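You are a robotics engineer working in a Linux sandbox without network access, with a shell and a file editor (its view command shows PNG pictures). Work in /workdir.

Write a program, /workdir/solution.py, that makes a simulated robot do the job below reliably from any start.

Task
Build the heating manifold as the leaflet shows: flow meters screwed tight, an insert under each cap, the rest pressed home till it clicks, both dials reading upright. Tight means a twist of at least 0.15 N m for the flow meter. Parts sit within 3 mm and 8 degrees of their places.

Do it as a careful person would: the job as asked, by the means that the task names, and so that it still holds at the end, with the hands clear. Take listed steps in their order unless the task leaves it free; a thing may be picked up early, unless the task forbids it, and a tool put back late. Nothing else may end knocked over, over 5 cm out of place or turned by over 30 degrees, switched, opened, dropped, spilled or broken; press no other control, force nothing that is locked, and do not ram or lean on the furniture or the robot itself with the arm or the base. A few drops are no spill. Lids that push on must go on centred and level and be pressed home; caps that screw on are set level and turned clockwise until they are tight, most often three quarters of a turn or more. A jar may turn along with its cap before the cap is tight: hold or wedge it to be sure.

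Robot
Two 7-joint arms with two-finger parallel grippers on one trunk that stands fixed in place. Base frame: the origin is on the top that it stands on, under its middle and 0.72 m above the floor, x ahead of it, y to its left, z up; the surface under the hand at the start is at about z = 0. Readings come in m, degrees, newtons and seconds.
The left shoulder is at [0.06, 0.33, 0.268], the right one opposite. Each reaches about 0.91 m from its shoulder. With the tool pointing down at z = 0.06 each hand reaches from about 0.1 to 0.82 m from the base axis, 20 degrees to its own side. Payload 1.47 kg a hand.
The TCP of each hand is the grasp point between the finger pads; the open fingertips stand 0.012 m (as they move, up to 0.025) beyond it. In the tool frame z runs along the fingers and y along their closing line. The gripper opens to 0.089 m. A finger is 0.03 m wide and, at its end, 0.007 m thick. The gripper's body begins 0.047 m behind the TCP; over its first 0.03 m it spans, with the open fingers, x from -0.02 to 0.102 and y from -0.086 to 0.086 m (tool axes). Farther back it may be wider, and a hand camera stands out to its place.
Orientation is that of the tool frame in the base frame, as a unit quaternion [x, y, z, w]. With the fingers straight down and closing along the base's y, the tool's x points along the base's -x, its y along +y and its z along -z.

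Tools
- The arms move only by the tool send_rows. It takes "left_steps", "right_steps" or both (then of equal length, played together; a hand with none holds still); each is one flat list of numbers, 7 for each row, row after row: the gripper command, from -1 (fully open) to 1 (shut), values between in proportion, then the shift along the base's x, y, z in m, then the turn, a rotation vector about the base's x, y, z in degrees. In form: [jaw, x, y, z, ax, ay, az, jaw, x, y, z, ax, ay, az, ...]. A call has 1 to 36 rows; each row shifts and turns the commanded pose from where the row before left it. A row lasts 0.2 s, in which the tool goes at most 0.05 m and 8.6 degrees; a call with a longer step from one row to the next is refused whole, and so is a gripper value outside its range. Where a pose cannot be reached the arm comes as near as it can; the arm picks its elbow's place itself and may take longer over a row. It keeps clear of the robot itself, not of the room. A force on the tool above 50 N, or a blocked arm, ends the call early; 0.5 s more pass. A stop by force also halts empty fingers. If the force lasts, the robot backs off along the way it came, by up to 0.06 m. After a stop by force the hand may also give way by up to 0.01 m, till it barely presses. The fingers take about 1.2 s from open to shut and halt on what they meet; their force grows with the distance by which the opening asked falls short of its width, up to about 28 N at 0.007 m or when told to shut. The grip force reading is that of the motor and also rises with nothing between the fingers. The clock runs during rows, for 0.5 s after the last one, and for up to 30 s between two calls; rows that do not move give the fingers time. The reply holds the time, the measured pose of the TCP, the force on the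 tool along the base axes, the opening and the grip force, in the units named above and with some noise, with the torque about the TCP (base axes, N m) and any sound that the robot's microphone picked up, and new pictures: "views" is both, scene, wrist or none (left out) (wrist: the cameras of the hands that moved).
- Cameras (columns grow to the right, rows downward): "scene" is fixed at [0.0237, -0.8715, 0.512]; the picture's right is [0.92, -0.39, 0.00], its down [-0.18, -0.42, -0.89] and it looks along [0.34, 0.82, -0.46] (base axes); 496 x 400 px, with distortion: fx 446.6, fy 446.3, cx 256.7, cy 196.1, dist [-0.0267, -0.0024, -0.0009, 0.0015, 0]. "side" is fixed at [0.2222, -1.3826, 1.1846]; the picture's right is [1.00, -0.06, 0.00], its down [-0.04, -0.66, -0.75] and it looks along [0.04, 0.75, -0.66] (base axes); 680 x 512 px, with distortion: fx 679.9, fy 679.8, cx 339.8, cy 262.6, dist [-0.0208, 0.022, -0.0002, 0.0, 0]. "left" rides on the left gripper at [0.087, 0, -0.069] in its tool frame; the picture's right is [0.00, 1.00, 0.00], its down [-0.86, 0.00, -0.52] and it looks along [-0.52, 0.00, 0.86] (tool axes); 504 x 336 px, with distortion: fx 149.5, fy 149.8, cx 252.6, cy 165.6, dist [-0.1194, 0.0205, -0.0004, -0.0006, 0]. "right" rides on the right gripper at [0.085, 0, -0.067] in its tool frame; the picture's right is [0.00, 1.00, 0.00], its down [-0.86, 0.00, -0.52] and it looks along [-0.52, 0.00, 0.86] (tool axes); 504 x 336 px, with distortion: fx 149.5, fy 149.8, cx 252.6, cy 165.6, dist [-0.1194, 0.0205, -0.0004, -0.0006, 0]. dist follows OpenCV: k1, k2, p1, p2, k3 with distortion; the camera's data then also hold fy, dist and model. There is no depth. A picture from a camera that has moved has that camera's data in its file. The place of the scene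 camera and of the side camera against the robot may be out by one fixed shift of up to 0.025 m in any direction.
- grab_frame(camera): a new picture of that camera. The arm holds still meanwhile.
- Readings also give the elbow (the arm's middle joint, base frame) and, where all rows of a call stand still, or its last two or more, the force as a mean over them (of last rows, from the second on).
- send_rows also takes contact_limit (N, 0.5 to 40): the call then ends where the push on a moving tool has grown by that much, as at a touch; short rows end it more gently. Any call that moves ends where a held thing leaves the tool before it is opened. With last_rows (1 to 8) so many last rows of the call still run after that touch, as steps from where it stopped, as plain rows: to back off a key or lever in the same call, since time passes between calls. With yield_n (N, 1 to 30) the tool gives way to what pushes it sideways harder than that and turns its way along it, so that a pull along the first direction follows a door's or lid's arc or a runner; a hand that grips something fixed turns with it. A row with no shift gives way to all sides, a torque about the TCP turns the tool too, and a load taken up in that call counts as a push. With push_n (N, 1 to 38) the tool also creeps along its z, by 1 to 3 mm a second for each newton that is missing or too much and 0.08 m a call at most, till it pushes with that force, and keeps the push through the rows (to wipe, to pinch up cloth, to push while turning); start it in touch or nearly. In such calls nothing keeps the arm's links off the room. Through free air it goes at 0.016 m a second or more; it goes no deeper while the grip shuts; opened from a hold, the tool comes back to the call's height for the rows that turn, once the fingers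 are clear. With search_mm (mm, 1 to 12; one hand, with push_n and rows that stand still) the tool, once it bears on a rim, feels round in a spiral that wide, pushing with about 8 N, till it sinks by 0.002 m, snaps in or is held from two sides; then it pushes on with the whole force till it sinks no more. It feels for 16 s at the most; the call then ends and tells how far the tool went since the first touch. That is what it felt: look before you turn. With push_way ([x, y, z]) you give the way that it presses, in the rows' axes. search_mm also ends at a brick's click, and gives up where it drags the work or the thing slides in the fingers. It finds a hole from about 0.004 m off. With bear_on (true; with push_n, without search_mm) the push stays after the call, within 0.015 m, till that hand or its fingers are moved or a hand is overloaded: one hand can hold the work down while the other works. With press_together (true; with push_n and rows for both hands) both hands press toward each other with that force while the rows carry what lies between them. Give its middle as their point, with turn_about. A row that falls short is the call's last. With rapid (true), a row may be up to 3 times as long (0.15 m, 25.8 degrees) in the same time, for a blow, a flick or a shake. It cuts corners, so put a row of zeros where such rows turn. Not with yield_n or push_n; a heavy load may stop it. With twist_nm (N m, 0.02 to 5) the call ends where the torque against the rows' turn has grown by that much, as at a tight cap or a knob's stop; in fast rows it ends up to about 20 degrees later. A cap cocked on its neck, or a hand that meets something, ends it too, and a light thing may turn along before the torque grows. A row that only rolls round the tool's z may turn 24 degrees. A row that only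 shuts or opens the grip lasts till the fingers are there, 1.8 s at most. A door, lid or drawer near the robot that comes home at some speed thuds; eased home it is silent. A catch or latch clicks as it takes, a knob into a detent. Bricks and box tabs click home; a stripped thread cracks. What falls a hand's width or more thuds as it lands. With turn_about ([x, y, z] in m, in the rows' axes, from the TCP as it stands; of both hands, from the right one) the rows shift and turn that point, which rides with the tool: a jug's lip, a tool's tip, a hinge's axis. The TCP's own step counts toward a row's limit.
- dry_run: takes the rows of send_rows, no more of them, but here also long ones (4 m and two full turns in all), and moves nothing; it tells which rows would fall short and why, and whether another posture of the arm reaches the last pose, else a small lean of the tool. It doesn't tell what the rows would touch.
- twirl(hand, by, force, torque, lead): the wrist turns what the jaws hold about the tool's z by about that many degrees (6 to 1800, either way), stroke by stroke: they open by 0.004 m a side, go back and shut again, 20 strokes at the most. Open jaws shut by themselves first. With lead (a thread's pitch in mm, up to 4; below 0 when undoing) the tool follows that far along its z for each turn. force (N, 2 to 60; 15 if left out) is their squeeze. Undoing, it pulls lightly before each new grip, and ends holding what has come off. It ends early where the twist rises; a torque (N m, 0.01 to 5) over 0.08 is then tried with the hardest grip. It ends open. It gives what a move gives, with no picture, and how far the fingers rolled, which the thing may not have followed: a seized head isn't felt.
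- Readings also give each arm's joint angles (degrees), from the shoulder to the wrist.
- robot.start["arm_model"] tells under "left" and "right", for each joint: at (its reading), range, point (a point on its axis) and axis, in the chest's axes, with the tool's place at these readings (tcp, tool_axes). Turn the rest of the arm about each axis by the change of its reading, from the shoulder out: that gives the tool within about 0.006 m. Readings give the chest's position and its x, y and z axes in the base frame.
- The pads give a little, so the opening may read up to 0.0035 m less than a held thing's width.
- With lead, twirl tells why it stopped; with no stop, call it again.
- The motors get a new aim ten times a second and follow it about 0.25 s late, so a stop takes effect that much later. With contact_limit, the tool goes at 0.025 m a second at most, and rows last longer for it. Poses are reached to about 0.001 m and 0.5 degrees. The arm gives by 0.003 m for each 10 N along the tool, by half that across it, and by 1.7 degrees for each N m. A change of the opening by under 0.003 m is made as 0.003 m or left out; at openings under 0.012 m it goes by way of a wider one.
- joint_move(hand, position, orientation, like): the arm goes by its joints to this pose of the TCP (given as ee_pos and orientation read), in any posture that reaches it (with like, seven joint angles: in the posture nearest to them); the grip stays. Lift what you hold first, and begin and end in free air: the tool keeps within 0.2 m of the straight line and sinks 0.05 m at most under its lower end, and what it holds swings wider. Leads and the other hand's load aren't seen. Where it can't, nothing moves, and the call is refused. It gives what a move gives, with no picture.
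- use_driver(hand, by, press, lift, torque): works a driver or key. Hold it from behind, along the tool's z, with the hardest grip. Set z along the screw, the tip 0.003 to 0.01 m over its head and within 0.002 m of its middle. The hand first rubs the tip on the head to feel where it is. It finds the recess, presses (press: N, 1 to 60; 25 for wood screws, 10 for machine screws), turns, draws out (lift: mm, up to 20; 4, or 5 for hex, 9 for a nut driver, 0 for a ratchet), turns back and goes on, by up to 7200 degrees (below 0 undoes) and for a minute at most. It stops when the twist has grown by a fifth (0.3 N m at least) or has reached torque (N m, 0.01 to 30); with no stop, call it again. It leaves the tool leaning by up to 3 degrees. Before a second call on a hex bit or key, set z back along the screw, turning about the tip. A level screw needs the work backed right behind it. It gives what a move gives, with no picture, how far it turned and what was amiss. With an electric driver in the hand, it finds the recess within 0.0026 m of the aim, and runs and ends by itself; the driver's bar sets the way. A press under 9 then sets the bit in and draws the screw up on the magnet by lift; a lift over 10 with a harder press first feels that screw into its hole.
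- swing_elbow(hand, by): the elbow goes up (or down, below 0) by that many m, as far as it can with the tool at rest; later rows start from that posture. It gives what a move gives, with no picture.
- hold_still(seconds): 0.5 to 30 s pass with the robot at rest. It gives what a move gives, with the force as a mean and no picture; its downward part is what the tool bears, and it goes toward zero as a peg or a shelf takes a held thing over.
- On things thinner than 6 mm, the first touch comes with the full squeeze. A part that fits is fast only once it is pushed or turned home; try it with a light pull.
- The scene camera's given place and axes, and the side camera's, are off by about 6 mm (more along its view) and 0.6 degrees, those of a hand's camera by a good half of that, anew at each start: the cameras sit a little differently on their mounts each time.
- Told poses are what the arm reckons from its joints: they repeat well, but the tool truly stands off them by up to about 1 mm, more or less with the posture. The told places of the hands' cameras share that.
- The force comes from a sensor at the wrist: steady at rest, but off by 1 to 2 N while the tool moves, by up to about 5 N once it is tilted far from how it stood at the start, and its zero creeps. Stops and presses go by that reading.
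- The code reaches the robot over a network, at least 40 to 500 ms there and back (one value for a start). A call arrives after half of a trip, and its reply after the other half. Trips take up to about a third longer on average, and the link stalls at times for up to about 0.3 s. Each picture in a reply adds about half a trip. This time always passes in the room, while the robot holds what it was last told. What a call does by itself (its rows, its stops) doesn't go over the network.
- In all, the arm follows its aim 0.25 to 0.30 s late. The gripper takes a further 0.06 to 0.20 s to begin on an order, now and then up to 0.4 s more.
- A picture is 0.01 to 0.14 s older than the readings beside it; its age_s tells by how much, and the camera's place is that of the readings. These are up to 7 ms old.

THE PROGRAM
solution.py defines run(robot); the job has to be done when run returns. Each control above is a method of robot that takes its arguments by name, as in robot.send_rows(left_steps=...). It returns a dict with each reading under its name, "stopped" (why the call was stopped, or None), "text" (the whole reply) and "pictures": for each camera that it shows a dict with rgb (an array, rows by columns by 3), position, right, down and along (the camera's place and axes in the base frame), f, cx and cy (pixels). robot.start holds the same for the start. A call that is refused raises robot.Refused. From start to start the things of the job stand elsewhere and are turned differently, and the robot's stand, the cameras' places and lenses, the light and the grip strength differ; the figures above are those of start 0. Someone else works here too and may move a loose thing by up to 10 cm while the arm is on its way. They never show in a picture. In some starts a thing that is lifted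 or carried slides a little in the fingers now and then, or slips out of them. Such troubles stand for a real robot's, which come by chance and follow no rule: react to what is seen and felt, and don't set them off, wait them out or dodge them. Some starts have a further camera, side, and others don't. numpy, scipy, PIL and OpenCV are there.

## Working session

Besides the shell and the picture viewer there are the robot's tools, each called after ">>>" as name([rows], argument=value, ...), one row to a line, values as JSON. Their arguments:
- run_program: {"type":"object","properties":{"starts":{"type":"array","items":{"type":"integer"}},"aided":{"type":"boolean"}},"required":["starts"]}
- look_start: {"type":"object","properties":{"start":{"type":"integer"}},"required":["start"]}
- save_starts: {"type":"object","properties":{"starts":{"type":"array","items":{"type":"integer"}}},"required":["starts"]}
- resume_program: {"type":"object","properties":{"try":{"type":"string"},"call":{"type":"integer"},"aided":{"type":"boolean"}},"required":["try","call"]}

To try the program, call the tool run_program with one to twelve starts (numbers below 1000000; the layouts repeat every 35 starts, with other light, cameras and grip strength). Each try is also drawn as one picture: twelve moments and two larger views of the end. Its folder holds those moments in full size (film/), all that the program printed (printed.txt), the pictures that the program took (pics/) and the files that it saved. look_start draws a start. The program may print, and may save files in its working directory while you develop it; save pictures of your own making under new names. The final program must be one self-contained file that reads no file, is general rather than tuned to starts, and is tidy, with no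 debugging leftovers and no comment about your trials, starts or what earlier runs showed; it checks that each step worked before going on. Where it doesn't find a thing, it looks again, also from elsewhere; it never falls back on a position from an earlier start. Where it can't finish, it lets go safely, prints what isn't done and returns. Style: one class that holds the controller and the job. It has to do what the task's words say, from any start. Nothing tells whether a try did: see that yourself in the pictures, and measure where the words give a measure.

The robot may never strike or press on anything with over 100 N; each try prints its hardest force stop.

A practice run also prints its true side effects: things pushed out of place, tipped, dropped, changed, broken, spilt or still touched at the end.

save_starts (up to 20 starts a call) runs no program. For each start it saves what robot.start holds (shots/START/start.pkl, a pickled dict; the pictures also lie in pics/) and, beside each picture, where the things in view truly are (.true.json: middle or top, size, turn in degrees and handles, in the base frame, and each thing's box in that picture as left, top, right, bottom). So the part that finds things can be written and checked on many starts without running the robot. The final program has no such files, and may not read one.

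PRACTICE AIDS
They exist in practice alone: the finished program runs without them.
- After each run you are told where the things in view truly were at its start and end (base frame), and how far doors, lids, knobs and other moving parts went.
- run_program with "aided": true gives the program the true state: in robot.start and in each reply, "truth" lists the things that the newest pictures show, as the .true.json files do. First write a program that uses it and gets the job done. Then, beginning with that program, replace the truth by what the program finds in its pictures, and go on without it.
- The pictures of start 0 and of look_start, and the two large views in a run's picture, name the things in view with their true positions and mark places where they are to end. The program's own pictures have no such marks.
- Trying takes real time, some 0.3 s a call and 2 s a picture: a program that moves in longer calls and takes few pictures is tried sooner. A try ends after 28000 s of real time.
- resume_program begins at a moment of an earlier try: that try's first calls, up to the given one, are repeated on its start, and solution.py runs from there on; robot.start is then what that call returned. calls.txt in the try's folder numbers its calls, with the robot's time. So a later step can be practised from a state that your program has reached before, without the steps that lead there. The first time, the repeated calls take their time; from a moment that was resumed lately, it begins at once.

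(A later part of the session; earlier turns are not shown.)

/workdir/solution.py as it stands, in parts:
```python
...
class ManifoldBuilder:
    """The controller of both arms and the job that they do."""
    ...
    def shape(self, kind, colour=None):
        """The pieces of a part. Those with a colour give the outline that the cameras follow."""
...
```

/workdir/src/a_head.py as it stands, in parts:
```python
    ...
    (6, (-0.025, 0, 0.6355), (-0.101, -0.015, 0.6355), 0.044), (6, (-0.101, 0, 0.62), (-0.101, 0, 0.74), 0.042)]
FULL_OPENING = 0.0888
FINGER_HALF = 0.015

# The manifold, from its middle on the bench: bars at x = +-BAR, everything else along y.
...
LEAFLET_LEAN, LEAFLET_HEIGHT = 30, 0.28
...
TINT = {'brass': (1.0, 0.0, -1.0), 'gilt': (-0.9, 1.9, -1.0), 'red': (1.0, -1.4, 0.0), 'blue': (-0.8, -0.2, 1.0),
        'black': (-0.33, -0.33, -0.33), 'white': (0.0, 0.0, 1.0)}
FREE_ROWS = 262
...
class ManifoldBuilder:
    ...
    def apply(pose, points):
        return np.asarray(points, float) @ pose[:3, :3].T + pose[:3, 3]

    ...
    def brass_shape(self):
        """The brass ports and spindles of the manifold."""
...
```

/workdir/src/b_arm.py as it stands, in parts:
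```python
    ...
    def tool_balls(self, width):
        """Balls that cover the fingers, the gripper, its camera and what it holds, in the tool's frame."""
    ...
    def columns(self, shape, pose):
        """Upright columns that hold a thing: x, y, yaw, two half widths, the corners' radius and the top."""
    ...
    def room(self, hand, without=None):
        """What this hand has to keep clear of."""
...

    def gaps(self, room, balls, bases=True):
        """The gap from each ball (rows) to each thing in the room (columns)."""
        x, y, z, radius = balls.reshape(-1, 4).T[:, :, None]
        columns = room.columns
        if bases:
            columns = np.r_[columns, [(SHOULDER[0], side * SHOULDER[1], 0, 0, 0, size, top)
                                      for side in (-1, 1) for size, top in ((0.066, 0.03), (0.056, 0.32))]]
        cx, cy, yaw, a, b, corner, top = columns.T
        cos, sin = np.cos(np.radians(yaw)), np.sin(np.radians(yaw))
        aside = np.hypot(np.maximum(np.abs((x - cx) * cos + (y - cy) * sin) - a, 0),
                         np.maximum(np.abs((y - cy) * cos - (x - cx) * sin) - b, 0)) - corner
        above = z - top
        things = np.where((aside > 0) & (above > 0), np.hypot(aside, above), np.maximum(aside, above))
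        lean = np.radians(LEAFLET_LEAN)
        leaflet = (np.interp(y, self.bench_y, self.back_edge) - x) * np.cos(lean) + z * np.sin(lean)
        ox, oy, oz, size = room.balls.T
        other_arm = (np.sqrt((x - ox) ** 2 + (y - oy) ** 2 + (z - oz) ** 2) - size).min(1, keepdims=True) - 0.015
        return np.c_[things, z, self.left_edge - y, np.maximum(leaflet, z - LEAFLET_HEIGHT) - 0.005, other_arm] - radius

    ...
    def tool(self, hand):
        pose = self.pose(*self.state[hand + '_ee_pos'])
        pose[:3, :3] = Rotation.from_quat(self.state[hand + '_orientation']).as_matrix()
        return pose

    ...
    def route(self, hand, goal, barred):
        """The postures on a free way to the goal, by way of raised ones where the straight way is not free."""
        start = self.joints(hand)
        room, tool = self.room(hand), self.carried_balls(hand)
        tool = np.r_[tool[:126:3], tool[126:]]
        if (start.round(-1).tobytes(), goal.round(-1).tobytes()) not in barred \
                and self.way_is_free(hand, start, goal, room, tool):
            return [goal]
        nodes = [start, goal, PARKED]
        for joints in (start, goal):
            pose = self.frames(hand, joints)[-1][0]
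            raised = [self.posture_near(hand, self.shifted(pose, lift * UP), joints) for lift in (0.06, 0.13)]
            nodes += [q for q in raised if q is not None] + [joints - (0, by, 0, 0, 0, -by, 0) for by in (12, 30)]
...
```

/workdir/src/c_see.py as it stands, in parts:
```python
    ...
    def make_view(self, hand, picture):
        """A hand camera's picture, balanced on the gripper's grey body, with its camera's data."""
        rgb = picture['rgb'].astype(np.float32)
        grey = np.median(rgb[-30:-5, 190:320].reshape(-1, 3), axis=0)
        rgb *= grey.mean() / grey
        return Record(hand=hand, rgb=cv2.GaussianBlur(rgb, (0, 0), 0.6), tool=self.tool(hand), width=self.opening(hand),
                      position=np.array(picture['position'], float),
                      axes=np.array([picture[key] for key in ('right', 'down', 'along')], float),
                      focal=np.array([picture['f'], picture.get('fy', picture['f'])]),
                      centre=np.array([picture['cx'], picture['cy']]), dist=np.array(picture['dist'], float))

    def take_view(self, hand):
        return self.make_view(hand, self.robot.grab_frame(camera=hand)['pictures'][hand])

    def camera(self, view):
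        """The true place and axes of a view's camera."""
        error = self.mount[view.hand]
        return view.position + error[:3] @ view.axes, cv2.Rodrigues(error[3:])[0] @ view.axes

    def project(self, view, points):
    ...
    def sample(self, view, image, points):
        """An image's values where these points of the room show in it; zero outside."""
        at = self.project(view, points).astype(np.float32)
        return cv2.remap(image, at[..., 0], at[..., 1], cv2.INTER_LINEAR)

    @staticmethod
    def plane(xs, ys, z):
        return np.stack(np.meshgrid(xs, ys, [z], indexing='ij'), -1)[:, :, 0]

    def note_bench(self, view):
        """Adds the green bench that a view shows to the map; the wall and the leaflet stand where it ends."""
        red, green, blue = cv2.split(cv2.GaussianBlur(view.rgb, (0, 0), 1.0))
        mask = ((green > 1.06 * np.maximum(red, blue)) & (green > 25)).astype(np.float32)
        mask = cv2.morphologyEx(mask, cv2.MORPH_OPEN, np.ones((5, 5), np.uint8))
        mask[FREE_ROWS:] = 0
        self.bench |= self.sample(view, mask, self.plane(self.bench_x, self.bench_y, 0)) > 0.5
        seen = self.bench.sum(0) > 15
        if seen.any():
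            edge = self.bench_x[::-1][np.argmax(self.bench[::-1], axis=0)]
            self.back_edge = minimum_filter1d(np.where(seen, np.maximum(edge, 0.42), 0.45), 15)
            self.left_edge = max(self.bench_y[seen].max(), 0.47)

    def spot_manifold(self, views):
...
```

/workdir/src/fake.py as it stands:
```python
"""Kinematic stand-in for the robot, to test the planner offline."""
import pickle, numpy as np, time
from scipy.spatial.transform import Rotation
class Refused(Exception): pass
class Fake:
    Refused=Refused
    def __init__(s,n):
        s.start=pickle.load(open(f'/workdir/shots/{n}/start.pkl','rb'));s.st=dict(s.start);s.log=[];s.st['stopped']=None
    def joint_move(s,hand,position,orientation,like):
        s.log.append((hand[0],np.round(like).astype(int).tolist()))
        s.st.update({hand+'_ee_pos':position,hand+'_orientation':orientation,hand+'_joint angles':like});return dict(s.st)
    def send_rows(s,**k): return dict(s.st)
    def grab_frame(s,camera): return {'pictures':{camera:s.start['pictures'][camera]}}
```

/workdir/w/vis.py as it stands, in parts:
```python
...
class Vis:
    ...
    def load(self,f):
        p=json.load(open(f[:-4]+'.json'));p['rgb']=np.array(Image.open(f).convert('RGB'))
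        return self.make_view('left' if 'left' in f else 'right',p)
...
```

>>> run_program(starts=[10,27,23,26,28,16,33,3], aided=true)

```text
start 10: the program ran to its end; ended at 44 s after 27 calls; force stops 0; side effects: none; picture: runs/012_start10/film.png
truly, at the start (base frame, m): valve insert middle [0.254, 0.372, 0.024], turned -75.0 degrees; valve insert middle [0.268, 0.319, 0.024], turned -75.0 degrees; valve insert middle [0.283, 0.266, 0.024], turned -75.0 degrees; valve insert middle [0.297, 0.213, 0.024], turned -75.0 degrees; flow meter middle [0.311, 0.388, 0.044], turned -75.0 degrees; blue valve cap middle [0.119, -0.163, 0.015], turned -69.0 degrees; flow meter middle [0.326, 0.335, 0.044], turned -75.0 degrees; blue valve cap middle [0.208, -0.182, 0.015], turned -107.0 degrees; flow meter middle [0.34, 0.282, 0.044], turned -75.0 degrees; blue valve cap middle [0.26, -0.311, 0.015], turned -107.0 degrees; flow meter middle [0.355, 0.229, 0.044], turned -75.0 degrees; blue valve cap middle [0.282, -0.195, 0.015], turned -103.0 degrees; air vent middle [0.254, -0.378, 0.043], turned -75.0 degrees; red thermometer middle [0.194, -0.394, 0.023], turned -75.0 degrees; red handle middle [0.482, -0.236, 0.01], turned -105.0 degrees; air vent middle [0.272, -0.448, 0.043], turned -75.0 degrees
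truly, at the end (base frame, m): valve insert middle [0.254, 0.372, 0.024], turned -75.0 degrees; valve insert middle [0.268, 0.319, 0.024], turned -75.0 degrees; valve insert middle [0.283, 0.266, 0.024], turned -75.0 degrees; valve insert middle [0.297, 0.213, 0.024], turned -75.0 degrees; flow meter middle [0.311, 0.388, 0.044], turned -75.0 degrees; blue valve cap middle [0.119, -0.163, 0.015], turned -69.0 degrees; flow meter middle [0.326, 0.335, 0.044], turned -75.0 degrees; blue valve cap middle [0.208, -0.182, 0.015], turned -107.0 degrees; flow meter middle [0.34, 0.282, 0.044], turned -75.0 degrees; blue valve cap middle [0.26, -0.311, 0.015], turned -107.0 degrees; flow meter middle [0.355, 0.229, 0.044], turned -75.0 degrees; blue valve cap middle [0.282, -0.195, 0.015], turned -103.0 degrees; air vent middle [0.254, -0.378, 0.043], turned -75.0 degrees; red thermometer middle [0.194, -0.394, 0.023], turned -75.0 degrees; red handle middle [0.482, -0.236, 0.01], turned -105.0 degrees; air vent middle [0.272, -0.448, 0.043], turned -75.0 degrees
manifold [0.322 0.006] 0.3745968 0.6699999999999602
43.0 []

start 27: the program ran to its end; ended at 38 s after 26 calls; force stops 0; side effects: none; picture: runs/012_start27/film.png
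truly, at the start (base frame, m): valve insert middle [0.346, 0.424, 0.024], turned -89.0 degrees; valve insert middle [0.347, 0.369, 0.024], turned -89.0 degrees; valve insert middle [0.348, 0.314, 0.024], turned -89.0 degrees; valve insert middle [0.348, 0.259, 0.024], turned -89.0 degrees; flow meter middle [0.406, 0.425, 0.044], turned -89.0 degrees; blue valve cap middle [0.231, -0.302, 0.015], turned -72.0 degrees; flow meter middle [0.407, 0.37, 0.044], turned -89.0 degrees; blue valve cap middle [0.108, -0.165, 0.015], turned -83.0 degrees; flow meter middle [0.408, 0.315, 0.044], turned -89.0 degrees; blue valve cap middle [0.204, -0.161, 0.015], turned -92.0 degrees; flow meter middle [0.408, 0.261, 0.044], turned -89.0 degrees; blue valve cap middle [0.268, -0.209, 0.015], turned -116.0 degrees; air vent middle [0.276, -0.379, 0.043], turned -62.0 degrees; red thermometer middle [0.221, -0.408, 0.023], turned -62.0 degrees; red handle middle [0.344, -0.238, 0.01], turned -99.0 degrees; air vent middle [0.309, -0.443, 0.043], turned -62.0 degrees
truly, at the end (base frame, m): valve insert middle [0.346, 0.424, 0.024], turned -89.0 degrees; valve insert middle [0.347, 0.369, 0.024], turned -89.0 degrees; valve insert middle [0.348, 0.314, 0.024], turned -89.0 degrees; valve insert middle [0.348, 0.259, 0.024], turned -89.0 degrees; flow meter middle [0.406, 0.425, 0.044], turned -89.0 degrees; blue valve cap middle [0.231, -0.302, 0.015], turned -72.0 degrees; flow meter middle [0.407, 0.37, 0.044], turned -89.0 degrees; blue valve cap middle [0.108, -0.165, 0.015], turned -83.0 degrees; flow meter middle [0.408, 0.315, 0.044], turned -89.0 degrees; blue valve cap middle [0.204, -0.161, 0.015], turned -92.0 degrees; flow meter middle [0.408, 0.261, 0.044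], turned -89.0 degrees; blue valve cap middle [0.268, -0.209, 0.015], turned -116.0 degrees; air vent middle [0.276, -0.379, 0.043], turned -62.0 degrees; red thermometer middle [0.221, -0.408, 0.023], turned -62.0 degrees; red handle middle [0.344, -0.238, 0.01], turned -99.0 degrees; air vent middle [0.309, -0.443, 0.043], turned -62.0 degrees
manifold [0.322 0.009] 0.33958364 0.6749999999999601
37.4 []

start 23: the program ran to its end; ended at 47 s after 26 calls; force stops 0; side effects: none; picture: runs/012_start23/film.png
truly, at the start (base frame, m): valve insert middle [0.262, 0.287, 0.024], turned -50.0 degrees; valve insert middle [0.297, 0.245, 0.024], turned -50.0 degrees; valve insert middle [0.332, 0.202, 0.024], turned -50.0 degrees; valve insert middle [0.367, 0.16, 0.024], turned -50.0 degrees; flow meter middle [0.308, 0.325, 0.044], turned -50.0 degrees; blue valve cap middle [0.16, -0.339, 0.015], turned -107.0 degrees; flow meter middle [0.343, 0.283, 0.044], turned -50.0 degrees; blue valve cap middle [0.137, -0.228, 0.015], turned -67.0 degrees; flow meter middle [0.378, 0.241, 0.044], turned -50.0 degrees; blue valve cap middle [0.405, -0.397, 0.015], turned -66.0 degrees; flow meter middle [0.413, 0.199, 0.044], turned -50.0 degrees; blue valve cap middle [0.341, -0.265, 0.015], turned -53.0 degrees; air vent middle [0.287, -0.473, 0.043], turned -88.0 degrees; red thermometer middle [0.225, -0.475, 0.023], turned -88.0 degrees; red handle middle [0.359, -0.345, 0.01], turned -89.0 degrees; air vent middle [0.29, -0.545, 0.043], turned -88.0 degrees
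truly, at the end (base frame, m): valve insert middle [0.262, 0.287, 0.024], turned -50.0 degrees; valve insert middle [0.297, 0.245, 0.024], turned -50.0 degrees; valve insert middle [0.332, 0.202, 0.024], turned -50.0 degrees; valve insert middle [0.367, 0.16, 0.024], turned -50.0 degrees; flow meter middle [0.308, 0.325, 0.044], turned -50.0 degrees; blue valve cap middle [0.16, -0.339, 0.015], turned -107.0 degrees; flow meter middle [0.343, 0.283, 0.044], turned -50.0 degrees; blue valve cap middle [0.137, -0.228, 0.015], turned -67.0 degrees; flow meter middle [0.378, 0.241, 0.044], turned -50.0 degrees; blue valve cap middle [0.405, -0.397, 0.015], turned -66.0 degrees; flow meter middle [0.413, 0.199, 0.044], turned -50.0 degrees; blue valve cap middle [0.341, -0.265, 0.015], turned -53.0 degrees; air vent middle [0.287, -0.473, 0.043], turned -88.0 degrees; red thermometer middle [0.225, -0.475, 0.023], turned -88.0 degrees; red handle middle [0.359, -0.345, 0.01], turned -89.0 degrees; air vent middle [0.29, -0.545, 0.043], turned -88.0 degrees
manifold [ 0.322 -0.09 ] 0.3910796 0.5699999999999623
46.4 []

start 26: the program ran to its end; ended at 44 s after 29 calls; force stops 0; side effects: none; picture: runs/012_start26/film.png
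truly, at the start (base frame, m): valve insert middle [0.227, 0.21, 0.024], turned -127.0 degrees; valve insert middle [0.194, 0.166, 0.024], turned -127.0 degrees; valve insert middle [0.161, 0.122, 0.024], turned -127.0 degrees; valve insert middle [0.128, 0.078, 0.024], turned -127.0 degrees; flow meter middle [0.275, 0.175, 0.044], turned -127.0 degrees; blue valve cap middle [0.15, -0.408, 0.015], turned -60.0 degrees; flow meter middle [0.242, 0.13, 0.044], turned -127.0 degrees; blue valve cap middle [0.212, -0.358, 0.015], turned -79.0 degrees; flow meter middle [0.209, 0.086, 0.044], turned -127.0 degrees; blue valve cap middle [0.362, -0.39, 0.015], turned -85.0 degrees; flow meter middle [0.176, 0.042, 0.044], turned -127.0 degrees; blue valve cap middle [0.253, -0.426, 0.015], turned -81.0 degrees; air vent middle [0.276, -0.546, 0.043], turned -84.0 degrees; red thermometer middle [0.214, -0.552, 0.023], turned -84.0 degrees; red handle middle [0.364, -0.488, 0.01], turned -87.0 degrees; air vent middle [0.283, -0.617, 0.043], turned -84.0 degrees
truly, at the end (base frame, m): valve insert middle [0.227, 0.21, 0.024], turned -127.0 degrees; valve insert middle [0.194, 0.166, 0.024], turned -127.0 degrees; valve insert middle [0.161, 0.122, 0.024], turned -127.0 degrees; valve insert middle [0.128, 0.078, 0.024], turned -127.0 degrees; flow meter middle [0.275, 0.175, 0.044], turned -127.0 degrees; blue valve cap middle [0.15, -0.408, 0.015], turned -60.0 degrees; flow meter middle [0.242, 0.13, 0.044], turned -127.0 degrees; blue valve cap middle [0.212, -0.358, 0.015], turned -79.0 degrees; flow meter middle [0.209, 0.086, 0.044], turned -127.0 degrees; blue valve cap middle [0.362, -0.39, 0.015], turned -85.0 degrees; flow meter middle [0.176, 0.042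, 0.044], turned -127.0 degrees; blue valve cap middle [0.253, -0.426, 0.015], turned -81.0 degrees; air vent middle [0.276, -0.546, 0.043], turned -84.0 degrees; red thermometer middle [0.214, -0.552, 0.023], turned -84.0 degrees; red handle middle [0.364, -0.488, 0.01], turned -87.0 degrees; air vent middle [0.283, -0.617, 0.043], turned -84.0 degrees
manifold [ 0.325 -0.192] 0.30286446 0.4849999999999641
43.6 []

start 28: the program ran to its end; ended at 40 s after 27 calls; force stops 0; side effects: none; picture: runs/012_start28/film.png
truly, at the start (base frame, m): valve insert middle [0.22, 0.59, 0.024], turned -126.0 degrees; valve insert middle [0.187, 0.546, 0.024], turned -126.0 degrees; valve insert middle [0.155, 0.501, 0.024], turned -126.0 degrees; valve insert middle [0.122, 0.457, 0.024], turned -126.0 degrees; flow meter middle [0.268, 0.554, 0.044], turned -126.0 degrees; blue valve cap middle [0.17, -0.134, 0.015], turned -92.0 degrees; flow meter middle [0.236, 0.51, 0.044], turned -126.0 degrees; blue valve cap middle [0.114, 0.011, 0.015], turned -80.0 degrees; flow meter middle [0.203, 0.466, 0.044], turned -126.0 degrees; blue valve cap middle [0.338, -0.191, 0.015], turned -117.0 degrees; flow meter middle [0.17, 0.421, 0.044], turned -126.0 degrees; blue valve cap middle [0.264, -0.103, 0.015], turned -63.0 degrees; air vent middle [0.413, -0.274, 0.043], turned -75.0 degrees; red thermometer middle [0.354, -0.291, 0.023], turned -75.0 degrees; red handle middle [0.441, -0.067, 0.01], turned -109.0 degrees; air vent middle [0.433, -0.344, 0.043], turned -75.0 degrees
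truly, at the end (base frame, m): valve insert middle [0.22, 0.59, 0.024], turned -126.0 degrees; valve insert middle [0.187, 0.546, 0.024], turned -126.0 degrees; valve insert middle [0.155, 0.501, 0.024], turned -126.0 degrees; valve insert middle [0.122, 0.457, 0.024], turned -126.0 degrees; flow meter middle [0.268, 0.554, 0.044], turned -126.0 degrees; blue valve cap middle [0.17, -0.134, 0.015], turned -92.0 degrees; flow meter middle [0.236, 0.51, 0.044], turned -126.0 degrees; blue valve cap middle [0.114, 0.011, 0.015], turned -80.0 degrees; flow meter middle [0.203, 0.466, 0.044], turned -126.0 degrees; blue valve cap middle [0.338, -0.191, 0.015], turned -117.0 degrees; flow meter middle [0.17, 0.421, 0.044], turned -126.0 degrees; blue valve cap middle [0.264, -0.103, 0.015], turned -63.0 degrees; air vent middle [0.413, -0.274, 0.043], turned -75.0 degrees; red thermometer middle [0.354, -0.291, 0.023], turned -75.0 degrees; red handle middle [0.441, -0.067, 0.01], turned -109.0 degrees; air vent middle [0.433, -0.344, 0.043], turned -75.0 degrees
manifold [0.325 0.108] 0.3183639 0.7799999999999578
40.2 []

start 16: the program ran to its end; ended at 40 s after 27 calls; force stops 0; side effects: none; picture: runs/012_start16/film.png
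truly, at the start (base frame, m): valve insert middle [0.193, 0.675, 0.024], turned -53.0 degrees; valve insert middle [0.226, 0.631, 0.024], turned -53.0 degrees; valve insert middle [0.259, 0.587, 0.024], turned -53.0 degrees; valve insert middle [0.292, 0.543, 0.024], turned -53.0 degrees; flow meter middle [0.241, 0.711, 0.044], turned -53.0 degrees; blue valve cap middle [0.187, 0.024, 0.015], turned -73.0 degrees; flow meter middle [0.274, 0.667, 0.044], turned -53.0 degrees; blue valve cap middle [0.173, 0.16, 0.015], turned -101.0 degrees; flow meter middle [0.307, 0.623, 0.044], turned -53.0 degrees; blue valve cap middle [0.296, 0.019, 0.015], turned -99.0 degrees; flow meter middle [0.34, 0.579, 0.044], turned -53.0 degrees; blue valve cap middle [0.289, 0.107, 0.015], turned -77.0 degrees; air vent middle [0.292, -0.098, 0.043], turned -118.0 degrees; red thermometer middle [0.237, -0.069, 0.023], turned -118.0 degrees; red handle middle [0.358, 0.018, 0.01], turned -113.0 degrees; air vent middle [0.257, -0.162, 0.043], turned -118.0 degrees
truly, at the end (base frame, m): valve insert middle [0.193, 0.675, 0.024], turned -53.0 degrees; valve insert middle [0.226, 0.631, 0.024], turned -53.0 degrees; valve insert middle [0.259, 0.587, 0.024], turned -53.0 degrees; valve insert middle [0.292, 0.543, 0.024], turned -53.0 degrees; flow meter middle [0.241, 0.711, 0.044], turned -53.0 degrees; blue valve cap middle [0.187, 0.024, 0.015], turned -73.0 degrees; flow meter middle [0.274, 0.667, 0.044], turned -53.0 degrees; blue valve cap middle [0.173, 0.16, 0.015], turned -101.0 degrees; flow meter middle [0.307, 0.623, 0.044], turned -53.0 degrees; blue valve cap middle [0.296, 0.019, 0.015], turned -99.0 degrees; flow meter middle [0.34, 0.579, 0.044], turned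 -53.0 degrees; blue valve cap middle [0.289, 0.107, 0.015], turned -77.0 degrees; air vent middle [0.292, -0.098, 0.043], turned -118.0 degrees; red thermometer middle [0.237, -0.069, 0.023], turned -118.0 degrees; red handle middle [0.358, 0.018, 0.01], turned -113.0 degrees; air vent middle [0.257, -0.162, 0.043], turned -118.0 degrees
manifold [0.325 0.3  ] 0.33654532 0.9749999999999537
39.4 []

start 33: the program ran to its end; ended at 38 s after 26 calls; force stops 0; side effects: none; picture: runs/012_start33/film.png
truly, at the start (base frame, m): valve insert middle [0.326, 0.357, 0.024], turned -125.0 degrees; valve insert middle [0.295, 0.312, 0.024], turned -125.0 degrees; valve insert middle [0.263, 0.268, 0.024], turned -125.0 degrees; valve insert middle [0.231, 0.223, 0.024], turned -125.0 degrees; flow meter middle [0.375, 0.322, 0.044], turned -125.0 degrees; blue valve cap middle [0.184, -0.38, 0.015], turned -60.0 degrees; flow meter middle [0.343, 0.278, 0.044], turned -125.0 degrees; blue valve cap middle [0.222, -0.278, 0.015], turned -64.0 degrees; flow meter middle [0.311, 0.233, 0.044], turned -125.0 degrees; blue valve cap middle [0.316, -0.422, 0.015], turned -104.0 degrees; flow meter middle [0.28, 0.188, 0.044], turned -125.0 degrees; blue valve cap middle [0.17, -0.199, 0.015], turned -99.0 degrees; air vent middle [0.205, -0.449, 0.043], turned -81.0 degrees; red thermometer middle [0.144, -0.459, 0.023], turned -81.0 degrees; red handle middle [0.461, -0.358, 0.01], turned -96.0 degrees; air vent middle [0.216, -0.521, 0.043], turned -81.0 degrees
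truly, at the end (base frame, m): valve insert middle [0.326, 0.357, 0.024], turned -125.0 degrees; valve insert middle [0.295, 0.312, 0.024], turned -125.0 degrees; valve insert middle [0.263, 0.268, 0.024], turned -125.0 degrees; valve insert middle [0.231, 0.223, 0.024], turned -125.0 degrees; flow meter middle [0.375, 0.322, 0.044], turned -125.0 degrees; blue valve cap middle [0.184, -0.38, 0.015], turned -60.0 degrees; flow meter middle [0.343, 0.278, 0.044], turned -125.0 degrees; blue valve cap middle [0.222, -0.278, 0.015], turned -64.0 degrees; flow meter middle [0.311, 0.233, 0.044], turned -125.0 degrees; blue valve cap middle [0.316, -0.422, 0.015], turned -104.0 degrees; flow meter middle [0.28, 0.188, 0.044], turned -125.0 degrees; blue valve cap middle [0.17, -0.199, 0.015], turned -99.0 degrees; air vent middle [0.205, -0.449, 0.043], turned -81.0 degrees; red thermometer middle [0.144, -0.459, 0.023], turned -81.0 degrees; red handle middle [0.461, -0.358, 0.01], turned -96.0 degrees; air vent middle [0.216, -0.521, 0.043], turned -81.0 degrees
manifold [ 0.319 -0.09 ] 0.37275517 0.5799999999999621
37.5 []

start 3: the program ran to its end; ended at 39 s after 27 calls; force stops 0; side effects: none; picture: runs/012_start3/film.png
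truly, at the start (base frame, m): valve insert middle [0.175, 0.675, 0.024], turned -83.0 degrees; valve insert middle [0.181, 0.621, 0.024], turned -83.0 degrees; valve insert middle [0.188, 0.566, 0.024], turned -83.0 degrees; valve insert middle [0.194, 0.511, 0.024], turned -83.0 degrees; flow meter middle [0.234, 0.682, 0.044], turned -83.0 degrees; blue valve cap middle [0.174, -0.057, 0.015], turned -57.0 degrees; flow meter middle [0.241, 0.628, 0.044], turned -83.0 degrees; blue valve cap middle [0.191, 0.038, 0.015], turned -61.0 degrees; flow meter middle [0.247, 0.573, 0.044], turned -83.0 degrees; blue valve cap middle [0.31, -0.096, 0.015], turned -94.0 degrees; flow meter middle [0.254, 0.519, 0.044], turned -83.0 degrees; blue valve cap middle [0.285, -0.011, 0.015], turned -88.0 degrees; air vent middle [0.335, -0.173, 0.043], turned -99.0 degrees; red thermometer middle [0.274, -0.163, 0.023], turned -99.0 degrees; red handle middle [0.358, -0.036, 0.01], turned -78.0 degrees; air vent middle [0.323, -0.244, 0.043], turned -99.0 degrees
truly, at the end (base frame, m): valve insert middle [0.175, 0.675, 0.024], turned -83.0 degrees; valve insert middle [0.181, 0.621, 0.024], turned -83.0 degrees; valve insert middle [0.188, 0.566, 0.024], turned -83.0 degrees; valve insert middle [0.194, 0.511, 0.024], turned -83.0 degrees; flow meter middle [0.234, 0.682, 0.044], turned -83.0 degrees; blue valve cap middle [0.174, -0.057, 0.015], turned -57.0 degrees; flow meter middle [0.241, 0.628, 0.044], turned -83.0 degrees; blue valve cap middle [0.191, 0.038, 0.015], turned -61.0 degrees; flow meter middle [0.247, 0.573, 0.044], turned -83.0 degrees; blue valve cap middle [0.31, -0.096, 0.015], turned -94.0 degrees; flow meter middle [0.254, 0.519, 0.044],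 turned -83.0 degrees; blue valve cap middle [0.285, -0.011, 0.015], turned -88.0 degrees; air vent middle [0.335, -0.173, 0.043], turned -99.0 degrees; red thermometer middle [0.274, -0.163, 0.023], turned -99.0 degrees; red handle middle [0.358, -0.036, 0.01], turned -78.0 degrees; air vent middle [0.323, -0.244, 0.043], turned -99.0 degrees
manifold [0.322 0.21 ] 0.3105695 0.8749999999999558
39.0 []
```

```bash
cd /workdir/src; cat > dev.py <<'E'
import sys;sys.path.insert(0,'/workdir')
import pickle,glob,json,time
from solution import *
from fake import *
from PIL import Image
np.set_printoptions(precision=4,suppress=True,linewidth=170)
def sheet(ims,cols,f='/workdir/w/o.png'):
    H=max(i.shape[0] for i in ims);W=max(i.shape[1] for i in ims)
    o=np.zeros((H*((len(ims)+cols-1)//cols),W*cols,3),np.uint8)
    for k,i in enumerate(ims): o[(k//cols)*H:(k//cols)*H+i.shape[0],(k%cols)*W:(k%cols)*W+i.shape[1]]=i if i.ndim==3 else i[...,None]
    Image.fromarray(o).save(f)
def survey(n):
    d=pickle.load(open(glob.glob(f'/workdir/runs/012_start{n}/**/survey.pkl',recursive=True)[0],'rb'))
    for t,v in d['views']: v.rgb=v.rgb.astype(np.float32)
    b=ManifoldBuilder(Fake(n%35));b.manifold=d['manifold']
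    return b,d
SURVEYS=[10,27,23,26,28,16,33,3]
E
python3 - <<'E'
from dev import *
ims=[]
for n in (10,26,28):
    b,d=survey(n);vs=[v for t,v in d['views'] if t=='parts']
    ims+=[vs[i].rgb[:230].astype(np.uint8) for i in (0,2,4)]
sheet(ims,3)
E
```

```text
(no output)
```

View /workdir/w/o.png

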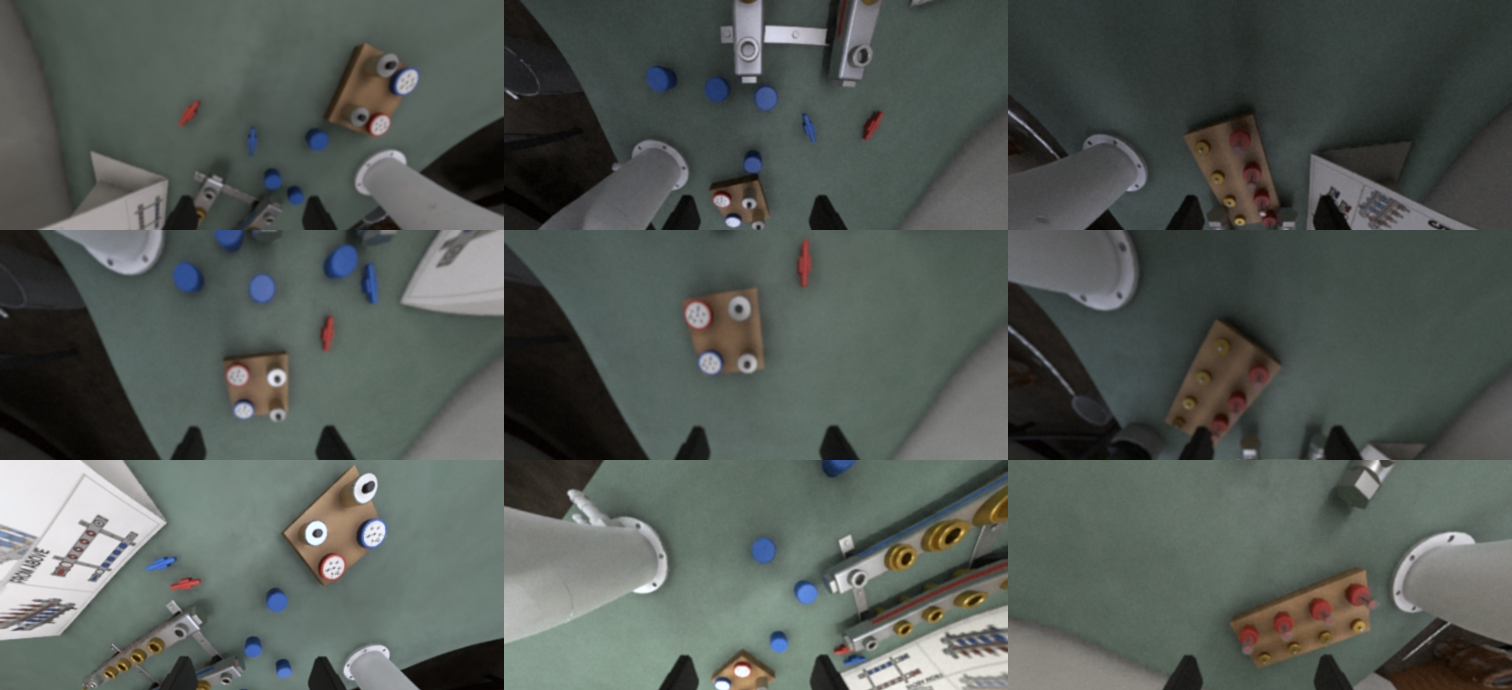

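```bash
cd /workdir/src; cat > d_fit.py <<'E'
    # ---------------------------------------------------------------- fitting outlines

    def finger_mask(self, view):
        """The pixels that the gripper leaves free."""
        free = np.ones(view.rgb.shape[:2], np.uint8)
        points = self.tool_balls(view.width)[:FINGER_BALLS, :3]
        for side in (-1, 1):
            finger = points[side * points[:, 1] > 0]
            for piece in (finger[finger[:, 2] > -0.02], finger[finger[:, 2] < -0.01]):
                at = self.project(view, self.apply(view.tool, piece))
                cv2.fillConvexPoly(free, cv2.convexHull(at.round().astype(np.int32)), 0)
        free[FREE_ROWS:] = free[:3] = 0
        free[:, :20] = free[:, -20:] = 0
        return cv2.erode(free, np.ones((5, 5), np.uint8))

    def in_sight(self, view, points, cover):
        """Which points show in a view: clear of the gripper, and not behind the given columns."""
        column, row = self.project(view, points).round().astype(int).T
        clear = view.free[np.clip(row, 0, view.free.shape[0] - 1), np.clip(column, 0, view.free.shape[1] - 1)] > 0
        if cover is None or not len(points):
            return clear
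        rays = self.camera(view)[0] - points
        rays /= np.linalg.norm(rays, axis=1, keepdims=True)
        along = points[:, None] + rays[:, None] * np.arange(0.006, 0.13, 0.008)[:, None]
        near = cover[np.linalg.norm(cover[:, :2] - points[0, :2], axis=1) < 0.15 + cover[:, 3:5].max(1)]
        return clear & np.all(self.column_gaps(near, along.reshape(-1, 3)).reshape(len(points), -1) > 0.001, axis=1)

    def outline(self, view, shape, pose, cover=None):
        """Points on the visible outline of each coloured piece, with their pixels and outward directions."""
        origin = self.camera(view)[0]
        hulls = []
        for piece in shape:
            points = self.apply(pose, piece.points)
            at = self.project(view, points)
            corners = cv2.convexHull(at.astype(np.float32), returnPoints=False).ravel()
            side = np.roll(at[corners], -1, 0) - at[corners]
            length = np.linalg.norm(side, axis=1) + 1e-9
            hulls.append(Record(colour=piece.colour, points=piece.points[corners], at=at[corners], length=length,
                                out=side[:, ::-1] * (1, -1) / length[:, None], far=np.linalg.norm(points.mean(0) - origin)))
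        found = []
        for hull in hulls:
            if hull.colour is None:
                continue
            run = np.r_[0, np.cumsum(hull.length)]
            steps = np.linspace(0, run[-1], int(np.clip(run[-1] / 2, 12, 60)), endpoint=False) + 0.3
            k = np.minimum(np.searchsorted(run, steps, 'right') - 1, len(hull.length) - 1)
            share = ((steps - run[k]) / hull.length[k])[:, None]
            points = hull.points[k] * (1 - share) + np.roll(hull.points, -1, 0)[k] * share
            at = self.project(view, self.apply(pose, points))
            keep = self.in_sight(view, self.apply(pose, points), cover)
            for other in hulls:
                if keep.any() and other is not hull and (other.colour == hull.colour or other.far < hull.far):
                    keep &= ((at[:, None] - other.at) * other.out).sum(2).max(1) > 0.7
            if keep.any():
                found.append((hull.colour, points[keep], at[keep], hull.out[k][keep]))
        return found

    def edges(self, view, shape, pose, reach, cover):
        """For each outline point, the colour's edge next to it. Rows: the point, the edge, its direction, its weight."""
        steps = np.arange(-reach - 1, reach + 1.01, 0.5)
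        rows = [np.zeros((0, 8))]
        for colour, points, at, out in self.outline(view, shape, pose, cover):
            line = (at[:, None] + out[:, None] * steps[:, None]).astype(np.float32)
            rgb = cv2.remap(view.rgb, line[..., 0], line[..., 1], cv2.INTER_LINEAR, borderMode=cv2.BORDER_REPLICATE)
            level = rgb.max(2) + 15
            by_hue = reach > 2 and colour not in ('black', 'white')
            value = 100 * (rgb @ TINT[colour]) / (level if by_hue else level.mean(1, keepdims=True))
            fall = value[:, :-4] - value[:, 4:]
            k = np.clip(fall.argmax(1), 1, fall.shape[1] - 2)
            before, peak, after = (fall[np.arange(len(k)), k + d] for d in (-1, 0, 1))
            shift = steps[k + 2] + 0.25 * np.clip((after - before) / (2 * peak - before - after + 1e-6), -1, 1)
            weight = (peak >= np.maximum(before, after)) * (peak > 5) * np.clip(peak / 15, 0, 1)
            rows.append(np.c_[points, at + out * shift[:, None], out, weight])
        return np.concatenate(rows)

    def fit(self, views, shape, pose_of, spread, cover=None, reaches=(4, 3, 2, 1.5, 1.5)):
        """Fits the numbers that pose_of takes, each from zero, to the views.

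        Returns them, the share of the outline that lies on an edge, and the count of outline points.
        """
        def misfit(numbers):
            pose = pose_of(numbers)
            return np.concatenate([((self.project(view, self.apply(pose, rows[:, :3])) - rows[:, 3:5]) * rows[:, 5:7]).sum(1)
                                   for view, rows in zip(views, found)])

        scaled = np.zeros(len(spread))
        for reach in reaches:
            found = [self.edges(view, shape, pose_of(scaled * spread), reach, cover) for view in views]
            weight = np.concatenate(found)[:, 7]
            scaled = least_squares(lambda u: np.r_[weight * misfit(u * spread), 0.7 * u], scaled, loss='cauchy',
                                   f_scale=reach / 3, max_nfev=6).x
        on_edge = (np.abs(misfit(scaled * spread)) < 1.0) & (weight > 0)
        return scaled * spread, on_edge.sum() / max(len(on_edge), 1), len(on_edge)

    def calibrate(self, views):
        """Fits the manifold's pose and the cameras' mounts together, to views of the empty ports."""
        rough = self.manifold

        def pose_of(numbers):
            self.mount = {'right': numbers[3:9], 'left': numbers[9:]}
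            return rough @ self.pose(*numbers[:2], 0, numbers[2])

        spread = np.r_[0.01, 0.01, 2.0, np.tile([0.003, 0.003, 0.006, 0.007, 0.007, 0.007], 2)]
        numbers, share, count = self.fit(views, self.brass_shape(), pose_of, spread, reaches=(9, 7, 5, 3, 2, 1.5, 1.5))
        self.manifold = pose_of(numbers)
        return share, count

E
python3 - <<'E'
s=open('b_arm.py').read()
old=s[s.index("    def gaps(self"):s.index("        lean = np.radians(LEAFLET_LEAN)")]
new='''    @staticmethod
    def column_gaps(columns, points):
        """The gap from each point (rows) to each column."""
        x, y, z = points.T[:, :, None]
        cx, cy, yaw, a, b, corner, top = columns.T
        cos, sin = np.cos(np.radians(yaw)), np.sin(np.radians(yaw))
        aside = np.hypot(np.maximum(np.abs((x - cx) * cos + (y - cy) * sin) - a, 0),
                         np.maximum(np.abs((y - cy) * cos - (x - cx) * sin) - b, 0)) - corner
        above = z - top
        return np.where((aside > 0) & (above > 0), np.hypot(aside, above), np.maximum(aside, above))

    def gaps(self, room, balls, bases=True):
        """The gap from each ball (rows) to each thing in the room."""
        balls = balls.reshape(-1, 4)
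        x, y, z, radius = balls.T[:, :, None]
        things = self.column_gaps(np.r_[room.columns, BASES] if bases else room.columns, balls[:, :3])
'''
s=s.replace(old,new).replace("tool[:126:3], tool[126:]","tool[:FINGER_BALLS:3], tool[FINGER_BALLS:]")
open('b_arm.py','w').write(s)
s=open('a_head.py').read()
s=s.replace("FULL_OPENING = 0.0888\nFINGER_HALF = 0.015\n","BASES = [(0.06, y, 0, 0, 0, radius, top) for y in (-0.33, 0.33) for radius, top in ((0.066, 0.03), (0.056, 0.32))]\nFULL_OPENING, FINGER_HALF, FINGER_BALLS = 0.0888, 0.015, 126\n")
open('a_head.py','w').write(s)
s=open('c_see.py').read()
s=s.replace("        return Record(hand=hand, rgb=cv2","        view = Record(hand=hand, rgb=cv2").replace("dist=np.array(picture['dist'], float))\n","dist=np.array(picture['dist'], float))\n        view.free = self.finger_mask(view)\n        return view\n")
open('c_see.py','w').write(s)
s=open('dev.py').read()
s=s.replace("    return b,d","    for t,v in d['views']: v.free=b.finger_mask(v)\n    return b,d")
s+='''
TRUTH=pickle.load(open('/workdir/w/truth.pkl','rb'))
def draw(b,view,items,centre=None,half=40,sc=5,cover=None):
    if centre is None: u0,v0,w,h=0,0,504,250
    else:
        c=b.project(view,np.array(centre));u0,v0,w,h=int(c[0])-half,int(c[1])-half,2*half,2*half
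    g=min(2.2,130/np.median(view.rgb[:200,:,1]))
    im=cv2.warpAffine(np.clip(view.rgb*g,0,255).astype(np.uint8),np.float32([[sc,0,-u0*sc],[0,sc,-v0*sc]]),(int(w*sc),int(h*sc)),flags=cv2.INTER_CUBIC)
    for shape,pose in items:
        for _,_,uv,_ in b.outline(view,shape,pose,cover):
            for u in uv: cv2.circle(im,(int(round((u[0]-u0)*sc)),int(round((u[1]-v0)*sc))),1 if sc>3 else 0,(0,255,255),-1)
    return im
'''
open('dev.py','w').write(s)
E
cat > mk.sh <<'E'
cd /workdir/src; cat a_head.py b_arm.py c_see.py d_fit.py e_find.py f_job.py ${1:-z_run.py} > ../solution.py
E
touch e_find.py f_job.py; sh mk.sh z_survey.py
cat > t_cal.py <<'E'
from dev import *
cal={};S={}
for n in SURVEYS:
    b,d=survey(n);t=time.time();vs=[v for k,v in d['views'] if k=='cal']
    r=b.calibrate(vs);print(n,np.round(r,2),b.manifold[:2,3],round(b.yaw(b.manifold),2),(b.mount['right']*1000).round(1),(b.mount['left']*1000).round(1),round(time.time()-t,1))
    cal[n]=(b.manifold,b.mount)
    for t in TRUTH[n]:
        c=np.array(t['centre']);z={'valve insert':0.035,'flow meter':0.0465,'blue valve cap':0.029,'air vent':0.062,'red thermometer':0.04,'red handle':0.017}[t['name']]
        rad={'valve insert':0.006,'flow meter':0.0105,'blue valve cap':0.01,'air vent':0.01,'red thermometer':0.0185,'red handle':0.001}[t['name']]
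        a=np.arange(8)*np.pi/4
        for k,v in d['views']:
            for name,P in ((t['name'],np.c_[c[0]+rad*np.cos(a),c[1]+rad*np.sin(a),np.full(8,z)]),)+((('wood',np.c_[c[0]+0.02*np.cos(a),c[1]+0.02*np.sin(a),np.full(8,0.024)]),) if t['name']=='valve insert' else ()):
                if np.linalg.norm(v.position[:2]-c[:2])<0.16 and b.in_sight(v,P,None).all():
                    S.setdefault(name,[]).append(np.median(b.sample(v,v.rgb,P[None])[0],0))
pickle.dump(cal,open('cal.pkl','wb'))
for k,v in S.items():
    v=np.array(v);print(k,len(v),'max',np.percentile(v.max(1),[0,10,50,90,100]).round(),'R/G',np.percentile(v[:,0]/v[:,1],[0,10,50,90,100]).round(2),'B/G',np.percentile(v[:,2]/v[:,1],[0,10,50,90,100]).round(2))
E
python3 t_cal.py
```

```text
10 [   0.85 1733.  ] [0.3235 0.0073] -0.54 [ 2.6 -3.6 -4.7  3.7  3.7 -1.4] [ 2.5 -0.9  0.8  1.5 -2.2 -8. ] 0.6
27 [   0.85 1744.  ] [0.3232 0.0074] -0.84 [  1.8  -1.1  -0.2  12.9   7.6 -12.2] [  0.7   0.1  -2.6  11.4  -0.4 -19.4] 0.6
23 [   0.92 1849.  ] [ 0.3234 -0.0932] 0.18 [-0.   0.8  2.8  4.1 -8.2 -3.4] [ 0.2 -0.2 -3.  12.3 -5.1  4.6] 0.6
26 [   0.82 1779.  ] [ 0.3231 -0.192 ] -0.01 [-4.7 -2.6  2.8  6.4 10.9 -2.6] [ 0.4 -4.3 -4.8 11.8  6.  -5.5] 0.6
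28 [   0.79 1838.  ] [0.3233 0.1066] 0.25 [-1.2 -1.3  4.  -0.4 -7.8 10.8] [ 2.8 -5.7  2.9 19.1 -3.1  6.1] 0.6
16 [   0.81 1672.  ] [0.323  0.3077] 0.57 [ 1.9  0.8 -3.7 -1.8 -7.8  5.6] [ 3.3 -0.1 -3.9  3.4 -5.9 14.4] 0.6
33 [   0.83 1856.  ] [ 0.3241 -0.0927] 0.43 [-1.1  0.2  4.9  6.2 -0.7  2.1] [ -3.2   4.6  -0.9  -2.1 -12.3   1. ] 0.6
3 [   0.89 1707.  ] [0.3224 0.2077] -0.15 [ 1.3 -0.6  3.   0.2 -3.6 -0.5] [ 0.5  0.6 -0.1 -5.1  0.3 -5.2] 0.6
valve insert 46 max [ 75.  89. 121. 224. 237.] R/G [1.03 1.16 1.22 1.28 1.3 ] B/G [0.43 0.46 0.52 0.58 0.7 ]
wood 44 max [ 53.  82. 109. 129. 144.] R/G [1.21 1.23 1.26 1.29 1.32] B/G [0.68 0.71 0.76 0.82 0.86]
flow meter 50 max [ 80.  92. 108. 130. 141.] R/G [1.6  1.79 2.12 2.56 2.85] B/G [0.83 0.86 0.92 0.98 1.01]
blue valve cap 57 max [104. 128. 158. 185. 217.] R/G [0.58 0.62 0.69 0.78 0.82] B/G [1.45 1.52 1.7  1.81 1.91]
air vent 27 max [102. 120. 166. 255. 255.] R/G [0.93 0.95 1.   1.03 1.04] B/G [0.97 0.98 1.01 1.07 1.11]
red handle 16 max [129. 144. 160. 182. 197.] R/G [2.22 2.27 2.4  2.53 2.72] B/G [0.92 0.93 0.96 0.99 1.04]
red thermometer 10 max [116. 127. 143. 164. 181.] R/G [1.36 1.37 1.55 1.67 1.7 ] B/G [0.87 0.91 0.93 0.94 0.95]
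```

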